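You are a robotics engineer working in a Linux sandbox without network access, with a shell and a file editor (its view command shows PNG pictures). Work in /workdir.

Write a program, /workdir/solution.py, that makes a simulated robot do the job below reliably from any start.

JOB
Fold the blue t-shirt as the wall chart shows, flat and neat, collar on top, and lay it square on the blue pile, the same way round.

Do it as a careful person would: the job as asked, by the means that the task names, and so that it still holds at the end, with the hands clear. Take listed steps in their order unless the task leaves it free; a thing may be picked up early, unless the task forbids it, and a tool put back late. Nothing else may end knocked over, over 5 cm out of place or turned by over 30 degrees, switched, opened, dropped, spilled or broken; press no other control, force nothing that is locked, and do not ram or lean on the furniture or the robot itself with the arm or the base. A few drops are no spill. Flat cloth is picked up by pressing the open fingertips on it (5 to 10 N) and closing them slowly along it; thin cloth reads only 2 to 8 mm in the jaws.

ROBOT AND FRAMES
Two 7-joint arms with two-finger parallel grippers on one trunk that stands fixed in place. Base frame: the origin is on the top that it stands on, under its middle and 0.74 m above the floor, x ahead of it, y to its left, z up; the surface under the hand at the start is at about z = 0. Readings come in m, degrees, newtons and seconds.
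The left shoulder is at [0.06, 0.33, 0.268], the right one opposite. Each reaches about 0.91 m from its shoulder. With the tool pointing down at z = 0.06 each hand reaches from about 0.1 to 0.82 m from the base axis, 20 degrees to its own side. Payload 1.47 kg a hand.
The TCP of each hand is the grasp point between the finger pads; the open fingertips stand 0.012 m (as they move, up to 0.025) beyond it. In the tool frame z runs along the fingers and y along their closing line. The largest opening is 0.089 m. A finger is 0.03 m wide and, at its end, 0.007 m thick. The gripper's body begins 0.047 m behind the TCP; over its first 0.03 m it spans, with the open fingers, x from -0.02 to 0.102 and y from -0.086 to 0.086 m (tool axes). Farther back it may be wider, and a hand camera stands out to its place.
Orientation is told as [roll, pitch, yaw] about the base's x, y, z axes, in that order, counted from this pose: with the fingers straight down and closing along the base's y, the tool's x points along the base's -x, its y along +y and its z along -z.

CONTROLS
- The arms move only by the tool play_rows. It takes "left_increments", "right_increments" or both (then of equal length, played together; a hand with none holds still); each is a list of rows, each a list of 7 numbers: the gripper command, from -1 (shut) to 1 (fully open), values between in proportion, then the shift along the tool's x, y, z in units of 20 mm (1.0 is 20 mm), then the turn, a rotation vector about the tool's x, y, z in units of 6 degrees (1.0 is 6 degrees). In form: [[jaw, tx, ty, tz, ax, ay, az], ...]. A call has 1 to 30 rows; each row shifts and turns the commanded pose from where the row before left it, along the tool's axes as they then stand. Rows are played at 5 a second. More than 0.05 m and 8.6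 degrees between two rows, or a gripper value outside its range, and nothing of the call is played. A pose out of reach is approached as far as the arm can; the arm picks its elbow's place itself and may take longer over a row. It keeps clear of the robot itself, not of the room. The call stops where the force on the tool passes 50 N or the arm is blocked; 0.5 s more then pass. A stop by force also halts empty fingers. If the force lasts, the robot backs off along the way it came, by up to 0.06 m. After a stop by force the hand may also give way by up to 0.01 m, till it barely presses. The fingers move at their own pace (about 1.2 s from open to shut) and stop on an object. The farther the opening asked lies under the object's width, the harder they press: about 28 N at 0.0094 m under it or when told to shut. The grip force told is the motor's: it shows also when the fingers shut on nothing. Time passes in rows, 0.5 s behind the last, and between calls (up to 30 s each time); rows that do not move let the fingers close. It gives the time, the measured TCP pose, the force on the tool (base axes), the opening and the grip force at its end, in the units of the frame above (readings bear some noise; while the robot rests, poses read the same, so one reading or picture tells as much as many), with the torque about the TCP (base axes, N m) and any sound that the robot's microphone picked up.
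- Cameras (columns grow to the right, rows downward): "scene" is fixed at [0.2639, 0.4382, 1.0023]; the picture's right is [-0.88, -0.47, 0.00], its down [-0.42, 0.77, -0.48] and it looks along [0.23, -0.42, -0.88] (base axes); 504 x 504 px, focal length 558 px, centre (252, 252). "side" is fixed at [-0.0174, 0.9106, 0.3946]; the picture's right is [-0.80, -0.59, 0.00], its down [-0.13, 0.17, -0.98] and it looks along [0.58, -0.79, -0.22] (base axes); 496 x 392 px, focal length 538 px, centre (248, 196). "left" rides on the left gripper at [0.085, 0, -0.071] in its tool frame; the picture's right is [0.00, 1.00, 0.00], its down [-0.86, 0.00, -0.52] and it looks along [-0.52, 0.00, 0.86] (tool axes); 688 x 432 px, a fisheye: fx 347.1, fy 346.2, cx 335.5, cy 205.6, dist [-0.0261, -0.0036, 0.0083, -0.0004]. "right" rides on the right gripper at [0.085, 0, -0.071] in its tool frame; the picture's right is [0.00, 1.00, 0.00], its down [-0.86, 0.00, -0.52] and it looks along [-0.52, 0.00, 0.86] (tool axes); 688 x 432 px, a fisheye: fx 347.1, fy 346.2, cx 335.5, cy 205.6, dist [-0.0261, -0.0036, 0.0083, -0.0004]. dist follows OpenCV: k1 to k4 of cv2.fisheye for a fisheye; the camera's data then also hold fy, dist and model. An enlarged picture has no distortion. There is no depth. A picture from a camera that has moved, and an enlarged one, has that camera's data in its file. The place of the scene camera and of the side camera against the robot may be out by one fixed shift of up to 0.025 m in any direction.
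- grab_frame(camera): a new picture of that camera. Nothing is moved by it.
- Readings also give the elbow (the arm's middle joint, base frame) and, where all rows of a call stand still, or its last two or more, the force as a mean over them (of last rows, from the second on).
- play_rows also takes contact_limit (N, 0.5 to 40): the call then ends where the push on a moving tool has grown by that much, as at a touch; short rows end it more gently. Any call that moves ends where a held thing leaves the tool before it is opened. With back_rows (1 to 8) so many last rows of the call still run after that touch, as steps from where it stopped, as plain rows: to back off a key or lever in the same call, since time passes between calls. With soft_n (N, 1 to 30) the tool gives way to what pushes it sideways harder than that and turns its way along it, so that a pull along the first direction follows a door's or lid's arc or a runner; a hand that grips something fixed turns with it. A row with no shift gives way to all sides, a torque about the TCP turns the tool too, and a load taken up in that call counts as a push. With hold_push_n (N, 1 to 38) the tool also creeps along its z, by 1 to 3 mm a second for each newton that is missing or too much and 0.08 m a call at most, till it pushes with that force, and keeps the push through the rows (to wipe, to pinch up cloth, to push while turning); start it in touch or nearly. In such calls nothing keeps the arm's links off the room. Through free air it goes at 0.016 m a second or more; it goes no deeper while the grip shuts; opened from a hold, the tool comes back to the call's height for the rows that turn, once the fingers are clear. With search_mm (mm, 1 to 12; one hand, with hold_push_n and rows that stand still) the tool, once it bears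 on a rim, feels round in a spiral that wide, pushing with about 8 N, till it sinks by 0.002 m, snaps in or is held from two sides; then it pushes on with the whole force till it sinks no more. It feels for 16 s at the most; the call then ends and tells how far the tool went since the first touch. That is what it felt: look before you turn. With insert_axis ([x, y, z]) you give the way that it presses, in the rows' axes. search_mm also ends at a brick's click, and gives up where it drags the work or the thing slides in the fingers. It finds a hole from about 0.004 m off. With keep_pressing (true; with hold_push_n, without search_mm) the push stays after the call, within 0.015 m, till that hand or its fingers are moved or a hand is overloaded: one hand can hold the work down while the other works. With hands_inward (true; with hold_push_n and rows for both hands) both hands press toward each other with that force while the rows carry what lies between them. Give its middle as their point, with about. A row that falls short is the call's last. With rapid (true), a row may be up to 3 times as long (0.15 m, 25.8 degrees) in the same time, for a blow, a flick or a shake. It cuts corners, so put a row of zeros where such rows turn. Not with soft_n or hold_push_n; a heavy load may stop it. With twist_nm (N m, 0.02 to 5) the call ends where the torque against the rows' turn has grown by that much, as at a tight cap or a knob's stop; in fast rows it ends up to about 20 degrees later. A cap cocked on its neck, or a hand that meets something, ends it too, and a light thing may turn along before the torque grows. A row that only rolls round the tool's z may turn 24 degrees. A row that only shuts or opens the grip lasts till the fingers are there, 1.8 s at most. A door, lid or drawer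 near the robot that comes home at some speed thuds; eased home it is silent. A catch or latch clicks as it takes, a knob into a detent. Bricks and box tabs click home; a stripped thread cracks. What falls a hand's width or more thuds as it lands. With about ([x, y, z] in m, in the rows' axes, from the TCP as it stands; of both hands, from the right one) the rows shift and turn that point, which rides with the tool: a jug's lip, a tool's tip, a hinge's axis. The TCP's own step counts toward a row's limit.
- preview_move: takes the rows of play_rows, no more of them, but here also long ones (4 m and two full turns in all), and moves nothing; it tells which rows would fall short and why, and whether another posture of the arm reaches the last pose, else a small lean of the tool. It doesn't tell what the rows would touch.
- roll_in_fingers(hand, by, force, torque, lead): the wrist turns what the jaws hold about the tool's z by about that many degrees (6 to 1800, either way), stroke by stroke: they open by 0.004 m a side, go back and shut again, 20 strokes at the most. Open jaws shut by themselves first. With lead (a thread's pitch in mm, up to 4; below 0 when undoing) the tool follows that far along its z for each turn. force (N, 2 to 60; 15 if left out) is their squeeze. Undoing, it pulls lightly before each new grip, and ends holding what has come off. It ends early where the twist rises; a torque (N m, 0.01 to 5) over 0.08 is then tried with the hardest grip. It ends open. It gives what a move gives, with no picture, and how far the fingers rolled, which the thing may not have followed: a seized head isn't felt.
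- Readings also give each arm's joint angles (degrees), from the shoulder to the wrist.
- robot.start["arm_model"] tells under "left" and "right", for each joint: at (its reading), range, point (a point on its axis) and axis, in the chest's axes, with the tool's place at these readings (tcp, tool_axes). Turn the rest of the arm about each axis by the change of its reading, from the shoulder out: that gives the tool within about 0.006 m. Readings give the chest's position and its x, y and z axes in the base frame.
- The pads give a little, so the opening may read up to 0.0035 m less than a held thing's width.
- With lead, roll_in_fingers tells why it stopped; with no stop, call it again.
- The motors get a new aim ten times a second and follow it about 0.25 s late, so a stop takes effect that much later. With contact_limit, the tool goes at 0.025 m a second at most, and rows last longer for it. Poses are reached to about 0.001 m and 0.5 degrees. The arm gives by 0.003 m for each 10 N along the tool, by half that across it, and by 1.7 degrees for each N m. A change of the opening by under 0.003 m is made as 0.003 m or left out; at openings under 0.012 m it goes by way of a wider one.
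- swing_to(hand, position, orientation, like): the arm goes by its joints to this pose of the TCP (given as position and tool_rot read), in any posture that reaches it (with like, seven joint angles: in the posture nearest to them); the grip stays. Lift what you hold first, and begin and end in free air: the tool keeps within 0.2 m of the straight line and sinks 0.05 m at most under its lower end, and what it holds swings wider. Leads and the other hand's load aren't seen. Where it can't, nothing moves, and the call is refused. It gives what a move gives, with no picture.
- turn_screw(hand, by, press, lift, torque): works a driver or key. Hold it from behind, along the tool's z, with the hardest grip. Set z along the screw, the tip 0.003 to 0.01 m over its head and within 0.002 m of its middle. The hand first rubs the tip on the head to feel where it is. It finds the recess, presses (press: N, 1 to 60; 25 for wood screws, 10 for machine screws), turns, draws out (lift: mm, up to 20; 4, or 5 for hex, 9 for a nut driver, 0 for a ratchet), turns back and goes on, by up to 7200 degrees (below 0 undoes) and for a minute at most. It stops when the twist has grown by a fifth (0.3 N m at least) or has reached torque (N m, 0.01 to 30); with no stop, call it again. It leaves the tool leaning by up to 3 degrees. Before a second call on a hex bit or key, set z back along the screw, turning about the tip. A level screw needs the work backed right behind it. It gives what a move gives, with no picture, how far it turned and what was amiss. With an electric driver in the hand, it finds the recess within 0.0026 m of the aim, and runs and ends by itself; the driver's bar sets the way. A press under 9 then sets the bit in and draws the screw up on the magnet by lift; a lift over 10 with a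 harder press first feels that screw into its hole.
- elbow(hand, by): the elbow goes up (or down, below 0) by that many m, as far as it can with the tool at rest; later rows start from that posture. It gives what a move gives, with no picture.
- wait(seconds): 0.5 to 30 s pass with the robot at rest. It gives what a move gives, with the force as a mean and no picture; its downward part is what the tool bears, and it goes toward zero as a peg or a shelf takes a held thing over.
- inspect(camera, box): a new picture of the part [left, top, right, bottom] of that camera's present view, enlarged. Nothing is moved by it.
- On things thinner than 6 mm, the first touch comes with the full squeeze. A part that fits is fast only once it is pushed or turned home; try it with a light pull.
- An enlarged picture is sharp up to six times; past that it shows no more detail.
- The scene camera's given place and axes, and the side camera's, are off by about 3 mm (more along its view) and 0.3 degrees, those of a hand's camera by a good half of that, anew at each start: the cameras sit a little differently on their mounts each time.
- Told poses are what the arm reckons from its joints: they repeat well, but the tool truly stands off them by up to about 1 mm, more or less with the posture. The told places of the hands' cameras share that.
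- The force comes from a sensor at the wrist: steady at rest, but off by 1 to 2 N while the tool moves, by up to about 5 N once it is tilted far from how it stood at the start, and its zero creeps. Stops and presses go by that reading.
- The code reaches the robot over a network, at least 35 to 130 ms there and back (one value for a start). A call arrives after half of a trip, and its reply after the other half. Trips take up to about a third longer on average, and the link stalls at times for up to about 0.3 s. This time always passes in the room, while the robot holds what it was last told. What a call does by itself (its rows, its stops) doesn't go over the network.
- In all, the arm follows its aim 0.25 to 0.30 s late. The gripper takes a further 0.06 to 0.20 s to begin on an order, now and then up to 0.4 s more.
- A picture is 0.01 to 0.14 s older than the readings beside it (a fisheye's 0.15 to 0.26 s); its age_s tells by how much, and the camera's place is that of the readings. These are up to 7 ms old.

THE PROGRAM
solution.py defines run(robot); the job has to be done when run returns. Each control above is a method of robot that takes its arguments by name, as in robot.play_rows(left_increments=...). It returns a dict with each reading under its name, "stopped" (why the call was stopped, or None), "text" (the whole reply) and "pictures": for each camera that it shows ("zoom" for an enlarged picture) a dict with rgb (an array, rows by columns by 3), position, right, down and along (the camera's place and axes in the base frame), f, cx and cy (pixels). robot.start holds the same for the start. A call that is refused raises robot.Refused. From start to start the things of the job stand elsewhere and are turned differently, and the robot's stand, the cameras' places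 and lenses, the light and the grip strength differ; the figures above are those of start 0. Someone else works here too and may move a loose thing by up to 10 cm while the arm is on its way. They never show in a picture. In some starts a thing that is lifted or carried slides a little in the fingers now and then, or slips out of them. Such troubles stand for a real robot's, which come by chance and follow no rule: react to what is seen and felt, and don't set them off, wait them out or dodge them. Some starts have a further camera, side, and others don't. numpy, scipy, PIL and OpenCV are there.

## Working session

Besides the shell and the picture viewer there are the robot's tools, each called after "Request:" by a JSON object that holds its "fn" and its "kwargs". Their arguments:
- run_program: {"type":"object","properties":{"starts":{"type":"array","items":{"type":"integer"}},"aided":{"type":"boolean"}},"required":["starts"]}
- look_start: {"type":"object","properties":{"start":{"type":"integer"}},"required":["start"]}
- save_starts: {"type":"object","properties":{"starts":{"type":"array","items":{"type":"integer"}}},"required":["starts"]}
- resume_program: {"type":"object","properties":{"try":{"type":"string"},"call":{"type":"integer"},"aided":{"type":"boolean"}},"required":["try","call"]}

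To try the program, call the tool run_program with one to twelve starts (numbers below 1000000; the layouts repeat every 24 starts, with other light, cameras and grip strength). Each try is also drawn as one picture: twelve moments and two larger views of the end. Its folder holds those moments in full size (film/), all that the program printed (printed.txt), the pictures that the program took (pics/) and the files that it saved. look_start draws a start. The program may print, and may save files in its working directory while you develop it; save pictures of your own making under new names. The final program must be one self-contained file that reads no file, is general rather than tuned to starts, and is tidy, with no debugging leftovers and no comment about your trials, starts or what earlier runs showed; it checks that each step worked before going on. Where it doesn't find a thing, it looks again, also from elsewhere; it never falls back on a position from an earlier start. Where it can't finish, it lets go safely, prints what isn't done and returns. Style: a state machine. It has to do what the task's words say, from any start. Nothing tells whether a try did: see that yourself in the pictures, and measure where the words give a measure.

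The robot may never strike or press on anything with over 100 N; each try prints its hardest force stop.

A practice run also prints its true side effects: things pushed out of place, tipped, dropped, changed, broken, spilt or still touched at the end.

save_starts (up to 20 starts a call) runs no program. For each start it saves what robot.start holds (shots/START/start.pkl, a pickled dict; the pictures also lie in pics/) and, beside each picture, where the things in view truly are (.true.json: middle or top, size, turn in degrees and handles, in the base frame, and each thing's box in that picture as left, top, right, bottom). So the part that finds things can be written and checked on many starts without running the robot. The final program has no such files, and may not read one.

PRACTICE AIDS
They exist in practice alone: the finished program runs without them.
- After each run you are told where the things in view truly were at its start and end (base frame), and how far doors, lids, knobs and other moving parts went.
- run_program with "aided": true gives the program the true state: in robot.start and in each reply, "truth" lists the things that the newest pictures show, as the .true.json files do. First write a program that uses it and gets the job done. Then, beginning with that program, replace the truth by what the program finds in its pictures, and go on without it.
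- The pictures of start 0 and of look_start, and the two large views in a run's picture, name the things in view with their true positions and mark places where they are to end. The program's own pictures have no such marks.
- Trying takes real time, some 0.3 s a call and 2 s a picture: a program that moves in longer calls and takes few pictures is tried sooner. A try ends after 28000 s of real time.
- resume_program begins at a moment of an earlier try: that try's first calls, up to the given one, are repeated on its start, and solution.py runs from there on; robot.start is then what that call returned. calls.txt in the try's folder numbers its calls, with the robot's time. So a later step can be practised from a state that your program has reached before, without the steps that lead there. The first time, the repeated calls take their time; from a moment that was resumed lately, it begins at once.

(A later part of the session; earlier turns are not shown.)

```bash
cd /workdir && sed -n 282,298p lib/job4.py; cat lib/head.py lib/see.py lib/shirt.py lib/pile.py
```

```text
        options = [option for order in ([0, 1], [1, 0]) if self.can_take(ends[order], inward[order]) for side in (1, -1)
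                   for option in self.lay_options(ends[order], inward[order], 0.31, side, *self.lay_spots(shape, half, side))]
        if not (option := self.choose(options)):
            return self.string_out
        score, paths, frame = option
        log("RELAY spread", *ends, frame, round(score, 3))  #DEV
        self.step("spread")
        self.expected = None
        self.lay(paths, frame)
        return self.judge

    def grips(self):
        """The pairs of tips that the shirt could be lifted by, the best first, each with a cost: how little it promises."""
        score = self.scores[-1]
        sleeve_miss = {side: np.linalg.norm(self.sleeves[side] - SLEEVE * [1, side]) for side in (1, -1)}
        hem_span = np.linalg.norm(self.hems[1] - self.hems[-1])
        pairs = [(-0.015 + 1.5 * sum(self.hem_miss.values()) + 0.1 * (not 0.28 < hem_span < 0.34) + 0.05 * (score < 0.5 and not self.hem_clear), "hem", self.hems[1], self.hems[-1]),
import sys, time  #DEV

import cv2
import numpy as np
from scipy import ndimage
from scipy.spatial.transform import Rotation as Rot
np.set_printoptions(precision=3, suppress=True, linewidth=200); T0 = time.time()  #DEV
def log(*a):  #DEV
    with open("log.txt", "a") as f: print(*a, file=f)  #DEV
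def where(name):  #DEV
    f = sys._getframe(2); names = []  #DEV
    while f and f.f_code.co_name != "run" and len(names) < 4: names.append(f.f_code.co_name); f = f.f_back  #DEV
    return "/".join([n for n in names if n not in ("move", "must")][:2][::-1])  #DEV

HANDS = ("left", "right")
SIDE = {"left": 1.0, "right": -1.0}
SHOULDER = {hand: np.array([0.06, 0.33 * SIDE[hand], 0.268]) for hand in HANDS}
BASE_RADIUS, MAST_RADIUS = 0.066, 0.05
OPEN = 0.0888
TIP = 0.025
CAMERA_ON_HAND = np.array([0.085, 0.0, -0.071 - TIP])


def unit(v):
    return np.asarray(v, float) / max(np.linalg.norm(v), 1e-9)


def length(v):
    return np.linalg.norm(v, axis=-1, keepdims=True)


def heading(v):
    return float(np.degrees(np.arctan2(v[1], v[0])))


def toward(deg):
    return np.stack([np.cos(np.radians(deg)), np.sin(np.radians(deg))], -1)


def wrap(deg):
    return (deg + 180.0) % 360.0 - 180.0


def tool_axes(turn, lean):
    return (Rot.from_rotvec([lean[1], -lean[0], 0.0], degrees=True) * Rot.from_euler("z", turn, degrees=True)).as_matrix() @ np.diag([1.0, -1.0, -1.0])


def project(camera, points):
    """Pixels of points in a hand camera's fisheye picture; far outside it for those out of sight."""
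    q = (points - np.asarray(camera["position"])) @ np.array([camera["right"], camera["down"], camera["along"]], float).T
    r = np.hypot(q[..., 0], q[..., 1])
    angle = np.arctan2(r, q[..., 2])
    scale = angle * np.polyval([*camera["dist"][::-1], 1.0], angle**2) / np.maximum(r, 1e-9)
    scale = np.where(angle < 1.0, scale, 1e3)
    return np.stack([camera["cx"] + camera["f"] * q[..., 0] * scale, camera["cy"] + camera["fy"] * q[..., 1] * scale], -1)


CELL = 0.002
ORIGIN = np.array([0.0, -0.55])
CELLS = (430, 650)
GRID = np.moveaxis(np.mgrid[:CELLS[0], :CELLS[1]], 0, -1) * CELL + ORIGIN
FINGER_ROW = 246


def cell(p):
    ij = np.rint((np.asarray(p)[..., :2] - ORIGIN) / CELL).astype(int)
    return np.clip(ij[..., 0], 0, CELLS[0] - 1), np.clip(ij[..., 1], 0, CELLS[1] - 1)


def turned(pts, deg):
    c, s = np.cos(np.radians(deg)), np.sin(np.radians(deg))
    pts = np.asarray(pts, float)
    return np.stack([pts[..., 0] * c - pts[..., 1] * s, pts[..., 0] * s + pts[..., 1] * c], -1)


def placed(pts, pose):
    """Points of a frame (x, y, heading) in the base frame."""
    return turned(pts, pose[2]) + np.asarray(pose[:2])


def local(pts, pose):
    return turned(np.asarray(pts) - np.asarray(pose[:2]), -pose[2])


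def distance_to(mask):
    return cv2.distanceTransform((~mask).astype(np.uint8), cv2.DIST_L2, 5) * CELL


def signed_distance(mask):
    return distance_to(mask) - distance_to(~mask)


def grown(mask, by):
    return distance_to(mask) <= by


def shrunk(mask, by):
    return distance_to(~mask) > by


def pieces(mask):
    """The connected parts of a mask, largest first."""
    _, labels, stats, _ = cv2.connectedComponentsWithStats(mask.astype(np.uint8))
    return [labels == k + 1 for k in np.argsort(-stats[1:, 4])[:12]]


def area(mask):
    return float(mask.sum()) * CELL**2


class View:
    """Hand camera pictures laid on a level plane and sorted by colour."""

    def __init__(self, pictures, z=0.003):
        self.pictures = pictures
        self.rgb = np.zeros((*CELLS, 3), np.float32)
        best = np.zeros(CELLS)
        for c in pictures:
            uv = project(c, np.dstack([GRID, np.full(CELLS, z)])).astype(np.float32)
            room = np.minimum(np.minimum(uv[..., 1] - 2, FINGER_ROW - uv[..., 1]), np.minimum(uv[..., 0], c["rgb"].shape[1] - uv[..., 0]) - 2)
            top = cv2.remap(np.ascontiguousarray(c["rgb"]), uv[..., 0], uv[..., 1], cv2.INTER_LINEAR)
            self.rgb[room > best] = top[room > best]
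            best = np.maximum(best, room)
        self.seen = best > 0
        r, g, b = np.moveaxis(cv2.GaussianBlur(self.rgb, (0, 0), 0.6), -1, 0)
        navy = cv2.morphologyEx(((b > 1.35 * g + 2) & (b > 1.6 * r + 2)).astype(np.uint8), cv2.MORPH_CLOSE, np.ones((3, 3))) > 0
        core = shrunk(navy, 0.006)
        around = distance_to(core)
        warm, green, light = np.log((r + 4) / (b + 4)), np.log((g + 4) / np.sqrt((r + 4) * (b + 4))), np.log(g + 4)
        ring = self.seen & (around > 0.025) & (around < 0.08) & (GRID[..., 0] > 0.12)
        warm, green, light = (v - np.median(v[ring if ring.any() else self.seen]) for v in (warm, green, light))
        navy &= grown((warm < -1.0) & (light < -0.9), 0.005)
        gold = (warm > 0.33) & (green > 0.06) & (light > -0.9) & (around < 0.045)
        self.cloth = ndimage.binary_opening(ndimage.binary_fill_holes(ndimage.binary_closing(navy | gold, iterations=2)))
        self.gold = gold & self.cloth
        self.red = (r > 1.7 * g + 15) & self.cloth
        self.ink = self.cloth & ~navy & shrunk(self.cloth, 0.005) | self.gold
        warm, green = (cv2.GaussianBlur(v, (0, 0), 1.3) for v in (warm, green))
        glare = np.maximum((self.rgb[..., 0] - 190) / 400, np.clip(0.6 * (light - 0.1), 0, 0.07))
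        self.bare = self.seen & (warm > -0.11 - glare) & (warm < 0.28) & (np.abs(green) < 0.07) & (light > -1.1)


class Room:
    """Distances to what stands round the work, and the lean that keeps a hand off the tall things."""

    def __init__(self, bare, blue):
        floor = bare | grown(blue, 0.014)
        floor = cv2.morphologyEx(floor.astype(np.uint8), cv2.MORPH_CLOSE, np.ones((2, 2))) > 0
        floor = pieces(shrunk(floor, 0.004))[0]
        taken = grown(shrunk(~grown(floor, 0.004), 0.003), 0.003)
        from_base = np.min([length(GRID - SHOULDER[hand][:2])[..., 0] - BASE_RADIUS for hand in HANDS] + [length(GRID)[..., 0] - MAST_RADIUS], 0)
        off_robot = (GRID[..., 0] > 0.08) & (from_base > 0.045)
        tall = np.any([piece for piece in pieces(taken & off_robot) if area(piece) > 0.03 and piece[-1].any()] + [np.zeros(CELLS, bool)], 0)
        inside = np.pad(np.ones(np.subtract(CELLS, 2), bool), 1)
        self.from_tall = signed_distance(tall)
        self.from_loose = signed_distance(taken & ~tall & off_robot | ~inside & (GRID[..., 0] > 0.03))
        self.from_any = np.minimum(signed_distance(taken | (from_base < 0) | (GRID[..., 0] < 0.03)), self.from_loose - 0.025)
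        slope = np.stack(np.gradient(ndimage.gaussian_filter(self.from_tall, 5), CELL), -1)
        self.shy = -slope * np.clip((0.1 - self.from_tall) * 400, 0, 28)[..., None]
        self.from_low = self.free = None
        self.barred = []

    def put_pile(self, outline):
        """Enter the pile: free is the room for cloth, from_low the room for fingers on the table."""
        from_pile = signed_distance(filled(outline))
        self.free, self.from_low = np.minimum(self.from_any, from_pile), np.minimum(self.from_loose, from_pile)




FLIP = np.array([1, -1])
LENGTH, BODY = 0.436, 0.157
FOLDED = np.array([0.229, 0.189])
HEM, ARMPIT, CUFF, SLEEVE, SEAM = np.array([(0, BODY), (0.255, 0.16), (0.243, 0.196), (0.321, 0.246), (0.393, 0.139)])
HALF = np.array([(0, 0), HEM, ARMPIT, CUFF, SLEEVE, (0.36, 0.195), SEAM, (0.422, 0.066), (LENGTH, 0.052), (0.425, 0.03), (0.421, 0)])
WHOLE = np.vstack([HALF[::-1] * FLIP, HALF[1:]])
WORD = np.array([0.282, 0.0])


def resample(pts, step, closed=False):
    pts = np.vstack([pts, pts[:1]]) if closed else np.asarray(pts)
    s = np.r_[0, np.cumsum(np.linalg.norm(np.diff(pts, axis=0), axis=1))]
    t = np.linspace(0, s[-1], int(s[-1] / step) + 1, endpoint=not closed)
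    return np.stack([np.interp(t, s, pts[:, k]) for k in (0, 1)], -1)


def normals(pts, span):
    """Outward normals of a closed rim that runs anticlockwise."""
    d = np.roll(pts, -span, 0) - np.roll(pts, span, 0)
    return turned(d / (length(d) + 1e-12), -90)


def filled(polygon):
    mask = np.zeros(CELLS, np.uint8)
    cv2.fillPoly(mask, [np.rint((np.asarray(polygon) - ORIGIN) / CELL).astype(np.int32)[:, ::-1]], 1)
    return mask > 0


def rectangle(size):
    return np.array([(-1, -1), (1, -1), (1, 1), (-1, 1)]) * np.asarray(size) / 2


class Pattern:
    """The rim of a flat shape, in its own frame."""

    def __init__(self, polygon):
        self.polygon = np.asarray(polygon, float)[::-1] if cv2.contourArea(np.float32(polygon), True) < 0 else np.asarray(polygon, float)
        self.pts = resample(self.polygon, 0.008, closed=True)
        self.normal = normals(self.pts, 1)
        self.outside = distance_to(filled(self.polygon + [0.2, 0.1]))

    def beyond(self, pts):
        return self.outside[cell(pts + [0.2, 0.1])]


class Outline:
    """The rim of a patch of cloth, and fits of patterns to it."""

    def __init__(self, mask):
        self.mask = mask
        rim = max(cv2.findContours(mask.astype(np.uint8), cv2.RETR_EXTERNAL, cv2.CHAIN_APPROX_NONE)[0], key=len)[:, 0, ::-1]
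        rim = ndimage.gaussian_filter1d(rim * CELL + ORIGIN, 1.0, axis=0, mode="wrap")
        if cv2.contourArea(np.float32(rim), True) < 0:
            rim = rim[::-1]
        self.pts = resample(rim, CELL, closed=True)
        self.normal = normals(self.pts, 4)
        self.pts += self.normal * CELL / 2
        index = np.full(CELLS, -1)
        index[cell(self.pts)] = np.arange(len(self.pts))
        self.nearest = index[tuple(ndimage.distance_transform_edt(index < 0, return_distances=False, return_indices=True))]
        self.area = area(mask)
        self.middle = GRID[mask].mean(0)
        self.inside = GRID[::8, ::8][mask[::8, ::8]]

    def gaps(self, pts, nrm):
        k = self.nearest[cell(pts)]
        return k, np.linalg.norm(self.pts[k] - pts, axis=-1), np.sum(self.normal[k] * nrm, -1)

    def match(self, pattern, poses, slack=0.009):
        """How well each point of a pattern's rim lies on this rim, from 0 to 1."""
        poses = np.asarray(poses)[..., None, :]
        _, d, agree = self.gaps(turned(pattern.pts, poses[..., 2]) + poses[..., :2], turned(pattern.normal, poses[..., 2]))
        return np.clip((agree - 0.6) / 0.3, 0, 1) / (1 + (d / slack) ** 3)

    def score(self, pattern, poses, slack=0.009):
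        poses = np.asarray(poses)
        spill = pattern.beyond(turned(self.inside - poses[..., None, :2], -poses[..., 2:]))
        return self.match(pattern, poses, slack).mean(-1) - np.minimum(spill / 0.03, 1).mean(-1)

    def settle(self, pattern, pose, part=slice(None)):
        """Slide a pattern, or a part of it, from pose onto the rim."""
        pose = np.array(pose, float)
        for reach in (0.025, 0.02, 0.015, 0.012, 0.01, 0.01):
            p, n = placed(pattern.pts[part], pose), turned(pattern.normal[part], pose[2])
            k, d, agree = self.gaps(p, n)
            w = (agree > 0.75) / (1 + (d / reach) ** 2) ** 2
            mid = p.mean(0)
            J = np.column_stack([n, np.sum(turned(p - mid, 90) * n, 1)])
            x = np.linalg.solve(J.T @ (J * w[:, None]) + np.diag([0.1, 0.1, 0.001]), J.T @ (w * np.sum((self.pts[k] - p) * n, 1)))
            pose = np.array([*(mid + turned(pose[:2] - mid, np.degrees(x[2])) + x[:2]), wrap(pose[2] + np.degrees(x[2]))])
        return pose

    def find(self, pattern):
        """Fits of a pattern anywhere on the rim, as score and pose, the best first."""
        p, n = self.pts[::5], self.normal[::5]
        a, m = pattern.pts[::9], pattern.normal[::9]
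        turn = np.degrees(np.arctan2(n[:, 1], n[:, 0])[:, None] - np.arctan2(m[:, 1], m[:, 0])).ravel()
        poses = np.c_[np.repeat(p, len(a), 0) - turned(np.tile(a, (len(p), 1)), turn), turn]
        poses = poses[pattern.beyond(turned(self.middle - poses[:, :2], -poses[:, 2])) == 0]
        poses = poses[np.argsort(-self.score(pattern, poses, 0.016))]
        fits = []
        while len(poses) and len(fits) < 10:
            pose = self.settle(pattern, poses[0])
            fits.append((float(self.score(pattern, pose)), pose))
            poses = poses[(np.abs(wrap(poses[:, 2] - poses[0, 2])) > 12) | (length(poses[:, :2] - poses[0, :2])[:, 0] > 0.05)]
        return sorted(fits, key=lambda fit: -fit[0])


SHIRT = Pattern(WHOLE[1:])


PRINT_ON_PILE = np.array([-0.037, 0.004])
WORD_SLANT = 1.5
PILE_TOP = 0.042


def prints(view):
    """Poses of the whole chest prints in view: the middle of the gold word, heading for the red star."""
    found = []
    for piece in pieces(grown(view.gold, 0.008)):
        word = GRID[piece & view.gold]
        if not 0.0017 < len(word) * CELL**2 < 0.0042:
            continue
        middle = word.mean(0)
        star = GRID[view.red]
        star = star[np.abs(length(star - middle)[:, 0] - 0.042) < 0.016]
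        if len(star) > 30:
            short = np.linalg.eigh(np.cov(word.T))[1][:, 0]
            found.append(np.array([*middle, heading(short * np.sign(short @ (star.mean(0) - middle))) - WORD_SLANT]))
    return found


def find_pile(view, last=None):
    best = None
    for pose in prints(view):
        pose[:2] = placed(-PRINT_ON_PILE, pose)
        inside, around = (filled(placed(rectangle(FOLDED + more), pose)) for more in (-0.03, 0.09))
        score = view.cloth[inside].mean() - view.cloth[around & ~grown(inside, 0.035)].mean()
        if last is not None:
            score += 1 - np.linalg.norm(pose[:2] - last[:2]) / 0.12
        if score > 0.6 and (best is None or score > best[0]):
            best = score, pose
    return last if best is None else best[1]


def shadow_of(pose, eye):
    """The cells of a view from eye that the pile hides."""
    foot = placed(rectangle(FOLDED + 0.026), pose)
    top = eye[:2] + (foot - eye[:2]) * eye[2] / (eye[2] - PILE_TOP)
    return filled(cv2.convexHull(np.vstack([foot, top]).astype(np.float32))[:, 0])
```

```bash
cd /workdir && cat lib/kin.py lib/arms.py
```

```text
def leaned(v, lean):
    """Vectors of an upright hand, once its fingers lean by lean (degrees toward x and y)."""
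    w = np.radians(np.stack([lean[..., 1], -lean[..., 0], np.zeros_like(lean[..., 0])], -1))
    a = np.linalg.norm(w, axis=-1, keepdims=True)
    wv = np.cross(w, v)
    return v + wv * np.sinc(a / np.pi) + np.cross(w, wv) * np.sinc(a / (2 * np.pi)) ** 2 / 2


def wrist_of(hand, p, fingers):
    back = p - 0.275 * fingers
    out = back - SHOULDER[hand]
    across = out - fingers * np.sum(out * fingers, -1, keepdims=True)
    return back - 0.076 * across / (length(across) + 1e-9)


def bearing_of(hand, p, lean):
    """The heading of the arm, from its shoulder to the back of the hand."""
    out = p - 0.275 * leaned(DOWN, lean) - SHOULDER[hand]
    return np.degrees(np.arctan2(out[..., 1], out[..., 0]))


def stretch(hand, p, lean):
    """How far the wrist is from the shoulder."""
    return length(wrist_of(hand, p, leaned(DOWN, lean)) - SHOULDER[hand])[..., 0]


def lean_to_reach(hand, p, lean, way):
    """Add to lean, along the level directions way, as little as brings p within easy reach."""
    lean = np.array(np.broadcast_to(lean, p.shape[:-1] + (2,)), float)
    way = np.broadcast_to(way, lean.shape)
    out = np.sum(way * (p - SHOULDER[hand])[..., :2], -1, keepdims=True)
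    d = stretch(hand, p, lean)
    far, near = d > EASY_REACH[1], d < EASY_REACH[0]
    way = way * np.sign(out) * np.where(far, 2.0, -2.0)[..., None]
    for _ in range(25):
        todo = far | near
        if not todo.any():
            break
        lean[todo] += way[todo]
        d[todo] = stretch(hand, p[todo], lean[todo])
        far, near = far & (d > EASY_REACH[1]), near & (d < EASY_REACH[0])
    return lean


DOWN = np.array([0.0, 0.0, -1.0])
UPRIGHT = np.zeros(2)
HOVER = np.array([0, 0, 0.09, 0, 0, 0])
REST = {"left": np.array([0.27, 0.24, 0.38]), "right": np.array([0.30, -0.24, 0.38])}
EASY_POSTURE = [20, -44, 0, 124, 0, 99]
EASY_REACH = (0.18, 0.62)
TWIST = 155.0
GAP, THIN = 0.04, 0.0012
AMPLE = 0.04
CAPS = (AMPLE, 0.025, 0.017, 0.015, 0.013, 0.011)
HAND_BALLS = np.array([(0, 0, -0.015), (0, 0.04, -0.09), (0, -0.04, -0.09), (0.085, 0, -0.1), (0, 0, -0.115), (0, 0, -0.19), (0, 0, -0.275)])
RADII = np.array([0.02, 0.035, 0.035, 0.03, 0.048, 0.04, 0.045, 0.048, 0.025, 0.025, 0.025, 0.025, 0.05, 0.05, 0.05], np.float32)
SLIM_RADII = np.array([0.01, 0.02, 0.02, 0.014, 0.032, 0.032, 0.045, 0.047])
STOUT_RADII = np.array([0.02, 0.045, 0.045, 0.03, 0.048, 0.048, 0.055, 0.055, 0.05, 0.05, 0.06, 0.075, 0.095, 0.06, 0.06])
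BACK, ELBOW = 6, 12
UNCROSSED = (-24.0, 224.0)


def balls(hand, q):
    """Middles of the balls that cover a hand at the poses q, then its arm.

    They have RADII toward the other arm, SLIM_RADII toward the trunk and STOUT_RADII toward the room.
    """
    p, lean = q[..., :3], q[..., 4:6]
    t = np.radians(q[..., 3])
    x, z = leaned(np.stack([np.cos(t), np.sin(t), 0 * t], -1), lean), leaned(DOWN, lean)
    wrist = wrist_of(hand, p, z)
    d = np.maximum(length(wrist - SHOULDER[hand]), 0.06)
    line = (wrist - SHOULDER[hand]) / d
    up = line * line[..., 2:] * -1 - DOWN
    along = (0.298**2 - 0.351**2 + d**2) / (2 * d)
    elbow = SHOULDER[hand] + line * along + up / (length(up) + 1e-9) * np.sqrt(np.maximum(0.298**2 - along**2, 0))
    y = np.cross(z, x)
    return np.stack([p + a * x + b * y + c * z for a, b, c in HAND_BALLS]
                    + [wrist + (elbow - wrist) * k / 5 for k in range(6)]
                    + [elbow + (SHOULDER[hand] - elbow) * k / 3 for k in (1, 2)], -2)


def at_rest(hand, q):
    """The hand's resting pose, with its wrist twisted as it is at the poses q."""
    turn = q[..., 3] - bearing_of(hand, q[..., :3], q[..., 4:]) + heading(REST[hand] - SHOULDER[hand])
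    return np.r_[REST[hand], 0, 0, 0] + turn[..., None] * np.eye(6)[3]


def backed(q):
    """The pose q, drawn back along its fingers."""
    return np.concatenate([q[..., :3] - 0.04 * leaned(DOWN, q[..., 4:]), q[..., 3:]], -1)


def swept(hand, q):
    """The balls of an arm all along its way from rest, through the poses q and back."""
    first, last = q[..., :1, :], q[..., -1:, :]
    way = np.concatenate([at_rest(hand, first), first + HOVER, q, backed(last) + HOVER / 2, at_rest(hand, last)], -2)
    legs = np.diff(way, axis=-2)
    return balls(hand, np.concatenate([way[..., :-1, :] + share * legs for share in (0, 1 / 3, 2 / 3)], -2)).astype(np.float32)


def apart(a, b):
    squares = np.sum(a * a, -1)[..., :, None] + np.sum(b * b, -1)[..., None, :] - 2 * a @ np.swapaxes(b, -1, -2)
    return (np.sqrt(np.abs(squares)) - RADII[:, None] - RADII).min((-3, -2, -1))


def from_robot(p):
    """How far points are from the arms' bases, the foot of the mast between them, and the mast, which leans back."""
    x, y, z = np.moveaxis(p, -1, 0)
    base = np.hypot(np.maximum(np.hypot(x - SHOULDER["left"][0], np.abs(y) - SHOULDER["left"][1]) - 0.082, 0), np.maximum(z - 0.32, 0))
    foot = np.hypot(np.maximum(np.hypot(x, y) - 0.062, 0), np.maximum(z - 0.125, 0))
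    return np.minimum(np.minimum(base, foot), np.hypot(x + 0.22 * np.maximum(z - 0.1, 0), y) - 0.03)


def clearance(room, hand, cover):
    """The room that the balls of an arm leave to the tall things and to the trunk, for each pose."""
    return np.min([(room.from_tall[cell(cover)] - STOUT_RADII).min(-1), (from_robot(cover[..., :len(SLIM_RADII), :]) - SLIM_RADII).min(-1),
                   length(cover[..., BACK, :2] - SHOULDER[hand][:2])[..., 0] - 0.09], 0)


def hand_path(room, hand, p, turn, lean):
    """Poses of a hand through the places p (..., stage, 3), the room that they leave to spare, and the balls swept.

    The first two stages are a pinch. The open hand lands at the first, moved onto its closing line, and shuts on its way to the
    second, so that only the outer finger sweeps. There it leans only so that both fingertips stay at one height.
    """
    pinch, p = np.arange(p.shape[-2]) < 2, p.copy()
    ridge = toward(turn) + 0 * p[..., :2]
    closing = turned(ridge[..., 0, :], 90)
    sweep = p[..., 1, :2] - p[..., 0, :2]
    p[..., 0, :2] = p[..., 1, :2] - closing * np.clip(2 * np.sum(closing * sweep, -1, keepdims=True), -length(sweep), length(sweep))

    def allowed(more):
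        return np.where(pinch[:, None], ridge * np.sum(more * ridge, -1, keepdims=True), more)

    lean = lean + allowed(room.shy[cell(p)]) - [1, 0] * np.clip((0.2 - p[..., :1]) * 210, 0, 35) * (p[..., 2:] > 0.15)
    fingers = leaned(DOWN, lean)
    out, body = (p - 0.275 * fingers - SHOULDER[hand])[..., :2], p - 0.115 * fingers
    lean -= allowed(out / length(out) * np.clip((0.21 - length(out)) * 400, 0, 42))
    lean -= allowed(body[..., :2] / length(body[..., :2]) * np.clip((0.16 - length(body * [1, 1, 0.4])) * 400, 0, 28))
    lean = lean_to_reach(hand, p, lean, np.where(pinch[:, None], ridge, out / length(out)))
    lean[..., 1, :] = lean[..., 0, :]
    d, tilt = stretch(hand, p, lean), length(lean)[..., 0]
    p = p - DOWN * 0.014 * np.abs(np.sin(np.radians(np.sum(lean * ridge, -1, keepdims=True))))
    bearing = bearing_of(hand, p, lean)
    twist = turn - bearing
    twist = twist - twist[..., :1] + wrap(twist[..., :1])
    q = np.concatenate([p, (np.clip(twist, -TWIST, TWIST) + bearing)[..., None], lean], -1)
    elbow_out = -SIDE[hand] * np.clip(twist, -TWIST, TWIST) + np.clip((0.33 - d) * 1000, 0, 100)
    cover = swept(hand, q)
    elbow_room = room.from_tall[cell(cover[..., 2:2 + p.shape[-2], ELBOW, :])] - STOUT_RADII[ELBOW]
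    spare = np.min([3 * (0.645 - d), 3 * (d - 0.15), (np.where(pinch, 42, 70) - tilt) * 0.001,
                    np.where(pinch, 0.01 * (TWIST - np.abs(twist)), 0.0005 * (TWIST + 60 - np.abs(twist))), np.minimum(elbow_room, 0.2) - 0.001 * elbow_out,
                    3 * (room.from_low[cell(p)] - 0.03) + (p[..., 2] > 0.04)], 0).min(-1)
    clear = clearance(room, hand, cover).min(-1)
    for barred_hand, pose in room.barred:
        clear -= 0.1 * (barred_hand == hand) * (length((q[..., 0, :4] - pose[:4]) * [1, 1, 0, 0.001])[..., 0] < 0.025)
    return q, np.minimum(np.minimum(spare, clear), AMPLE) - np.abs(twist).max(-1) * 1e-5, cover


def line_of(deg):
    """A heading from the right hand to the left one, counted so that it never jumps while the arms are uncrossed."""
    return (deg + 90) % 360 - 90


def lone_paths(room, hand, p, turn, lean=UPRIGHT, sides=(0, 180)):
    """Ways for one hand while the other rests, each as its poses and the room to spare."""
    other = HANDS[hand == "left"]
    idle = balls(other, np.r_[REST[other], 0, 0, 0]).astype(np.float32)
    ways = []
    for side in sides:
        q, spare, cover = hand_path(room, hand, p, turn + side, lean)
        ways.append(({hand: q}, np.minimum(np.minimum(spare, apart(cover, idle) - 0.01), CAPS[2 * (side % 180 > 0)]) + 0.01 * spare))
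    return ways


def pair_paths(room, left, right, line, lean=UPRIGHT, sides=(0, 180)):
    """Ways for both hands, with line the heading from the right one to the left one, each as their poses and the room to spare."""
    ways, across = [], (left - right)[..., :2]
    lines = line_of(np.degrees(np.arctan2(across[..., 1], across[..., 0])))
    uncrossed = 0.003 * np.minimum(lines - UNCROSSED[0], UNCROSSED[1] - lines).min(-1)
    for splay in (0, 14) if length(left - right).min() < 0.2 else (0,):
        lefts = [(side, *hand_path(room, "left", left, line + side, lean - splay * toward(line))) for side in sides]
        rights = [(side, *hand_path(room, "right", right, line + side, lean + splay * toward(line))) for side in sides]
        for l_side, l, l_spare, l_cover in lefts:
            for r_side, r, r_spare, r_cover in rights:
                spare = np.minimum(np.minimum(l_spare, r_spare), np.minimum(2 * apart(l_cover, r_cover), uncrossed))
                cap = CAPS[2 * (l_side % 180 > 0) + 2 * (r_side % 180 > 0) + (splay > 0)]
                ways.append(({"left": l, "right": r}, np.minimum(spare, cap) + 0.01 * (l_spare + r_spare)))
    return ways


def room_to_leave(room, poses):
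    """Whether the hands are clear at these poses and when drawn back from them."""
    covers = {hand: balls(hand, np.array([q, backed(q)])) for hand, q in poses.items()}
    return all(clearance(room, hand, cover).min() > 0 for hand, cover in covers.items()) and (len(covers) < 2 or apart(*covers.values()) > 0)


def most(ways):
    return np.max([spare for _, spare in ways], 0)


class Mishap(Exception):
    """A move did not go as it should; the shirt has to be looked at anew. It tells the hands at fault and where they had landed."""


class Unfinished(Exception):
    """The job cannot be brought to its end."""


class Arms:
    """Both arms. A pose is x, y, z of the shut fingertips, turn (heading of the camera's side), lean toward x, lean toward y."""

    def __init__(self, robot):
        self.robot = robot
        self.now = dict(robot.start)
        self.gap = {hand: OPEN for hand in HANDS}
        self.landings, self.at_fault = {}, []
        self.n = 0  #DEV

    def call(self, name, **arguments):
        reply = getattr(self.robot, name)(**arguments)
        self.now.update(reply)
        self.n += 1  #DEV
        if name not in ("grab_frame", "preview_move"): r = self.now; log(f"#{self.n} [{time.time()-T0:.0f}s t={r['time']:.1f}] {where(name)}", (reply.get('stopped') or '')[:90], *[f"| {h[0]} {self.pose(h)[:3]} {np.round(self.pose(h)[3:6]).astype(int)} F{r[h+'_wrist_force']} w{r[h+'_opening']*1000:.1f}" for h in HANDS], *([np.round(r[h+'_joint angles']).astype(int).tolist() for h in HANDS] if name == 'swing_to' or 'take' in where(name) else []))  #DEV
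        return reply

    def picture(self, hand):
        return self.call("grab_frame", camera=hand)["pictures"][hand]

    def axes(self, hand):
        return Rot.from_euler("xyz", self.now[hand + "_tool_rot"], degrees=True).as_matrix() @ np.diag([-1.0, 1.0, -1.0])

    def pose(self, hand):
        R = self.axes(hand)
        p = self.now[hand + "_position"] + TIP * R[:, 2]
        lean = unit(R[:2, 2]) * np.degrees(np.arctan2(np.hypot(*R[:2, 2]), -R[2, 2]))
        turn = heading(leaned(R[:, 0], -lean))
        rough = bearing_of(hand, p, lean) + SIDE[hand] * self.now[hand + "_joint angles"][6]
        return np.array([*p, rough + wrap(turn - rough), *lean])

    def holds(self, hand, thick=THIN):
        return thick < self.now[hand + "_opening"] < 0.02

    def rows(self, hand, poses, gaps):
        p, R = np.array(self.now[hand + "_position"]), self.axes(hand)
        rows = []
        for q, gap in zip(poses, gaps):
            Q = tool_axes(q[3], q[4:])
            tcp = q[:3] - TIP * Q[:, 2]
            rows.append([float(np.clip(2 * gap / OPEN - 1, -1, 1)), *(R.T @ (tcp - p) / 0.02).tolist(), *(Rot.from_matrix(R.T @ Q).as_rotvec(degrees=True) / 6).tolist()])
            p, R = tcp, Q
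        return rows

    def can(self, paths):
        """Whether the arms can go from rest through these poses and lift off again."""
        rows = {hand + "_increments": self.rows(hand, [at_rest(hand, q[0]), q[0] + HOVER, *q, backed(q[-1]) + HOVER / 2], [0.03] * 30) for hand, q in paths.items()}
        try:
            text = self.call("preview_move", **rows)["text"]
        except self.robot.Refused:
            log("   preview refused", sys.exc_info()[1])  #DEV
            return True
        if "fall short" in text: log("   no:", text[:230].replace("\n", " "))  #DEV
        return "fall short" not in text

    def move(self, ways, gap=None, step=0.045, ease=1, rest=0):
        """Take each hand through its poses, the hands keeping time, and tell whether they arrived.

        ease rounds the way off over so many rows. Where cloth slips from one hand, the move goes on.
        """
        ways = {hand: np.vstack([self.pose(hand), way]) for hand, way in ways.items()}
        legs = np.stack([np.diff(way, axis=0) for way in ways.values()])
        clock = np.r_[0, np.cumsum(np.maximum(length(legs[..., :3]) / step, length(legs[..., 3:]) / 8.0).max(0) + 1e-3)]
        ticks = np.linspace(0, clock[-1], int(np.ceil(clock[-1])) + 1)
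        ticks = np.r_[[0] * (ease - 1), ticks[1:], [clock[-1]] * (ease - 1 + rest)]
        paths = {hand: np.stack([np.convolve(np.interp(ticks, clock, v), np.ones(ease) / ease, "valid") for v in way.T], -1) for hand, way in ways.items()}
        if gap is not None:
            self.gap.update({hand: gap for hand in ways})
        first = slips = 0
        self.at_fault = list(ways)
        while first <= len(ticks) - ease:
            part = {hand: path[first:first + 30] for hand, path in paths.items()}
            try:
                stopped = self.call("play_rows", **{hand + "_increments": self.rows(hand, q, [self.gap[hand]] * 30) for hand, q in part.items()})["stopped"]
            except self.robot.Refused:
                log("   REFUSED", sys.exc_info()[1])  #DEV
                return False
            misses = {hand: length((q - self.pose(hand)) * [1, 1, 1, 0.002, 0.002, 0.002])[:, 0] for hand, q in part.items()}
            miss = np.max(list(misses.values()), 0)
            if miss[-1] > 0.006: log("   short", round(miss[-1], 4), [np.round(self.now[h + "_joint angles"]) for h in ways])  #DEV
            if stopped and "left the tool" in stopped and slips < 2:
                first, slips = first + int(np.argmin(miss)), slips + 1
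            elif stopped or miss[-1] > 0.02:
                self.at_fault = [hand for hand in ways if f"({hand} hand)" in (stopped or "")] or [max(ways, key=lambda hand: misses[hand][-1])]
                return False
            else:
                first += 30
        return True

    def mishap(self, hands):
        return Mishap(*((hand, self.landings[hand]) for hand in hands))

    def must(self, ways, **how):
        if not self.move(ways, **how):
            raise self.mishap(self.at_fault)

    def away(self, hand):
        return np.linalg.norm(self.pose(hand)[:3] - REST[hand]) > 0.01

    def poise(self, hand, turn):
        """Swing an arm to its resting place with the hand at this turn and the elbow up, by way of a higher place if need be."""
        posture = [*EASY_POSTURE, float(SIDE[hand] * (turn - heading(REST[hand] - SHOULDER[hand])))]
        if np.abs(np.subtract(self.now[hand + "_joint angles"], posture)).max() < 25 and not self.away(hand):
            return
        if max(np.abs(self.now[hand + "_joint angles"])[[2, 4]]) > 80: log("POSTURE", hand, self.now[hand + "_joint angles"])  #DEV
        for rise in (0.0, 0.12, 0.24):
            try:
                self.call("swing_to", hand=hand, position=(REST[hand] + [0, 0, TIP + rise]).tolist(), orientation=[0, 0, float(wrap(turn + 180))], like=posture)
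            except self.robot.Refused:
                log("   swing refused", sys.exc_info()[1])  #DEV
                continue
            if rise:
                self.move({hand: [*REST[hand], turn, 0, 0]})
            return

    def rest(self):
        """Bring both hands to their resting poses, open."""
        ways = {hand: at_rest(hand, self.pose(hand)) for hand in filter(self.away, HANDS)}
        if ways and not self.move(ways, gap=OPEN):
            for hand in 2 * list(filter(self.away, HANDS)):
                q = self.pose(hand)
                q[2] = max(q[2], 0.15)
                q[3] -= 0.2 * SIDE[hand] * self.now[hand + "_joint angles"][6]
                self.move({hand: q})
                self.move({hand: at_rest(hand, q)})
        for _ in range(3):
            for hand in HANDS:
                self.poise(hand, 0.0)
            if not any(map(self.away, HANDS)):
                return
        raise Unfinished("an arm cannot get back to its resting pose")

    def take(self, paths, thick=THIN):
        """Land the open fingers at the first pose of each path, press on the cloth, and shut them on the way to the second.

        A hand that then holds less than thick tries again, a little farther in.
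        """
        self.landings = {hand: q[0] for hand, q in paths.items()}
        pinches = {hand: q[:2].copy() for hand, q in paths.items()}
        gap = max(GAP, *(2 * np.linalg.norm(q[1, :2] - q[0, :2]) for q in pinches.values()))
        for q in pinches.values():
            q[0, 2] += abs(np.sin(np.radians(toward(q[0, 3] + 90) @ q[0, 4:]))) * gap / 2
        for hand, q in pinches.items():
            self.poise(hand, at_rest(hand, q[0])[3])
        self.must({hand: [q[0] + HOVER, q[0] + HOVER / 4] for hand, q in pinches.items()}, gap=gap)
        aloft = max(q[1, 2] for q in pinches.values()) > PILE_TOP
        shares = np.r_[np.zeros(16 if aloft else 2), np.linspace(0, 1, 6)]
        for least in (thick, THIN):
            self.must({hand: q[0] for hand, q in pinches.items()}, step=0.012)
            self.call("play_rows", hold_push_n=7.0, **{hand + "_increments": self.rows(hand, self.pose(hand) + shares[:, None] * (q[1] - q[0]), gap * (1 - shares))
                                                       for hand, q in pinches.items()})
            self.gap.update({hand: 0.0 for hand in pinches})
            pinches = {hand: q + [*0.009 * unit(q[1, :2] - q[0, :2]), 0, 0, 0, 0] for hand, q in pinches.items() if not self.holds(hand, least)}
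            if not pinches:
                return
            log("MISSED", *pinches)  #DEV
            self.must({hand: [self.pose(hand) + HOVER / 4, q[0] + HOVER / 4] for hand, q in pinches.items()}, gap=gap, step=0.012)
        raise self.mishap(pinches)

    def let_go(self, hands, way=UPRIGHT, wipe=0.0, gap=0.024):
        """Open the fingers, wipe the edge that they held flat along way, and lift them off. Tells whether all still held cloth."""
        held = all(map(self.holds, hands))
        self.move({hand: self.pose(hand) + [*way * min(wipe, gap / 2), 0, 0, 0, 0] for hand in hands}, gap=gap)
        wiped = {hand: self.pose(hand) + [*way * max(wipe - gap / 2, 0), 0.15 * wipe, 0, 0, 0] for hand in hands}
        if not self.move({hand: [q, backed(q), backed(q) + HOVER / 2] for hand, q in wiped.items()}, step=0.03):
            for hand, q in wiped.items():
                self.move({hand: backed(q) + HOVER / 2}, step=0.03)
        if not held: log("LOST")  #DEV
        return held

    def carry(self, paths, stages=slice(2, None), **how):
        """Take the cloth through these stages of the paths; where that fails, bring it back to where it was taken."""
        if not self.move({hand: q[stages] for hand, q in paths.items()}, **how):
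            mishap = self.mishap(self.at_fault)
            self.move({hand: q[1] + HOVER / 3 for hand, q in paths.items()}, ease=2, step=0.03)
            raise mishap
```

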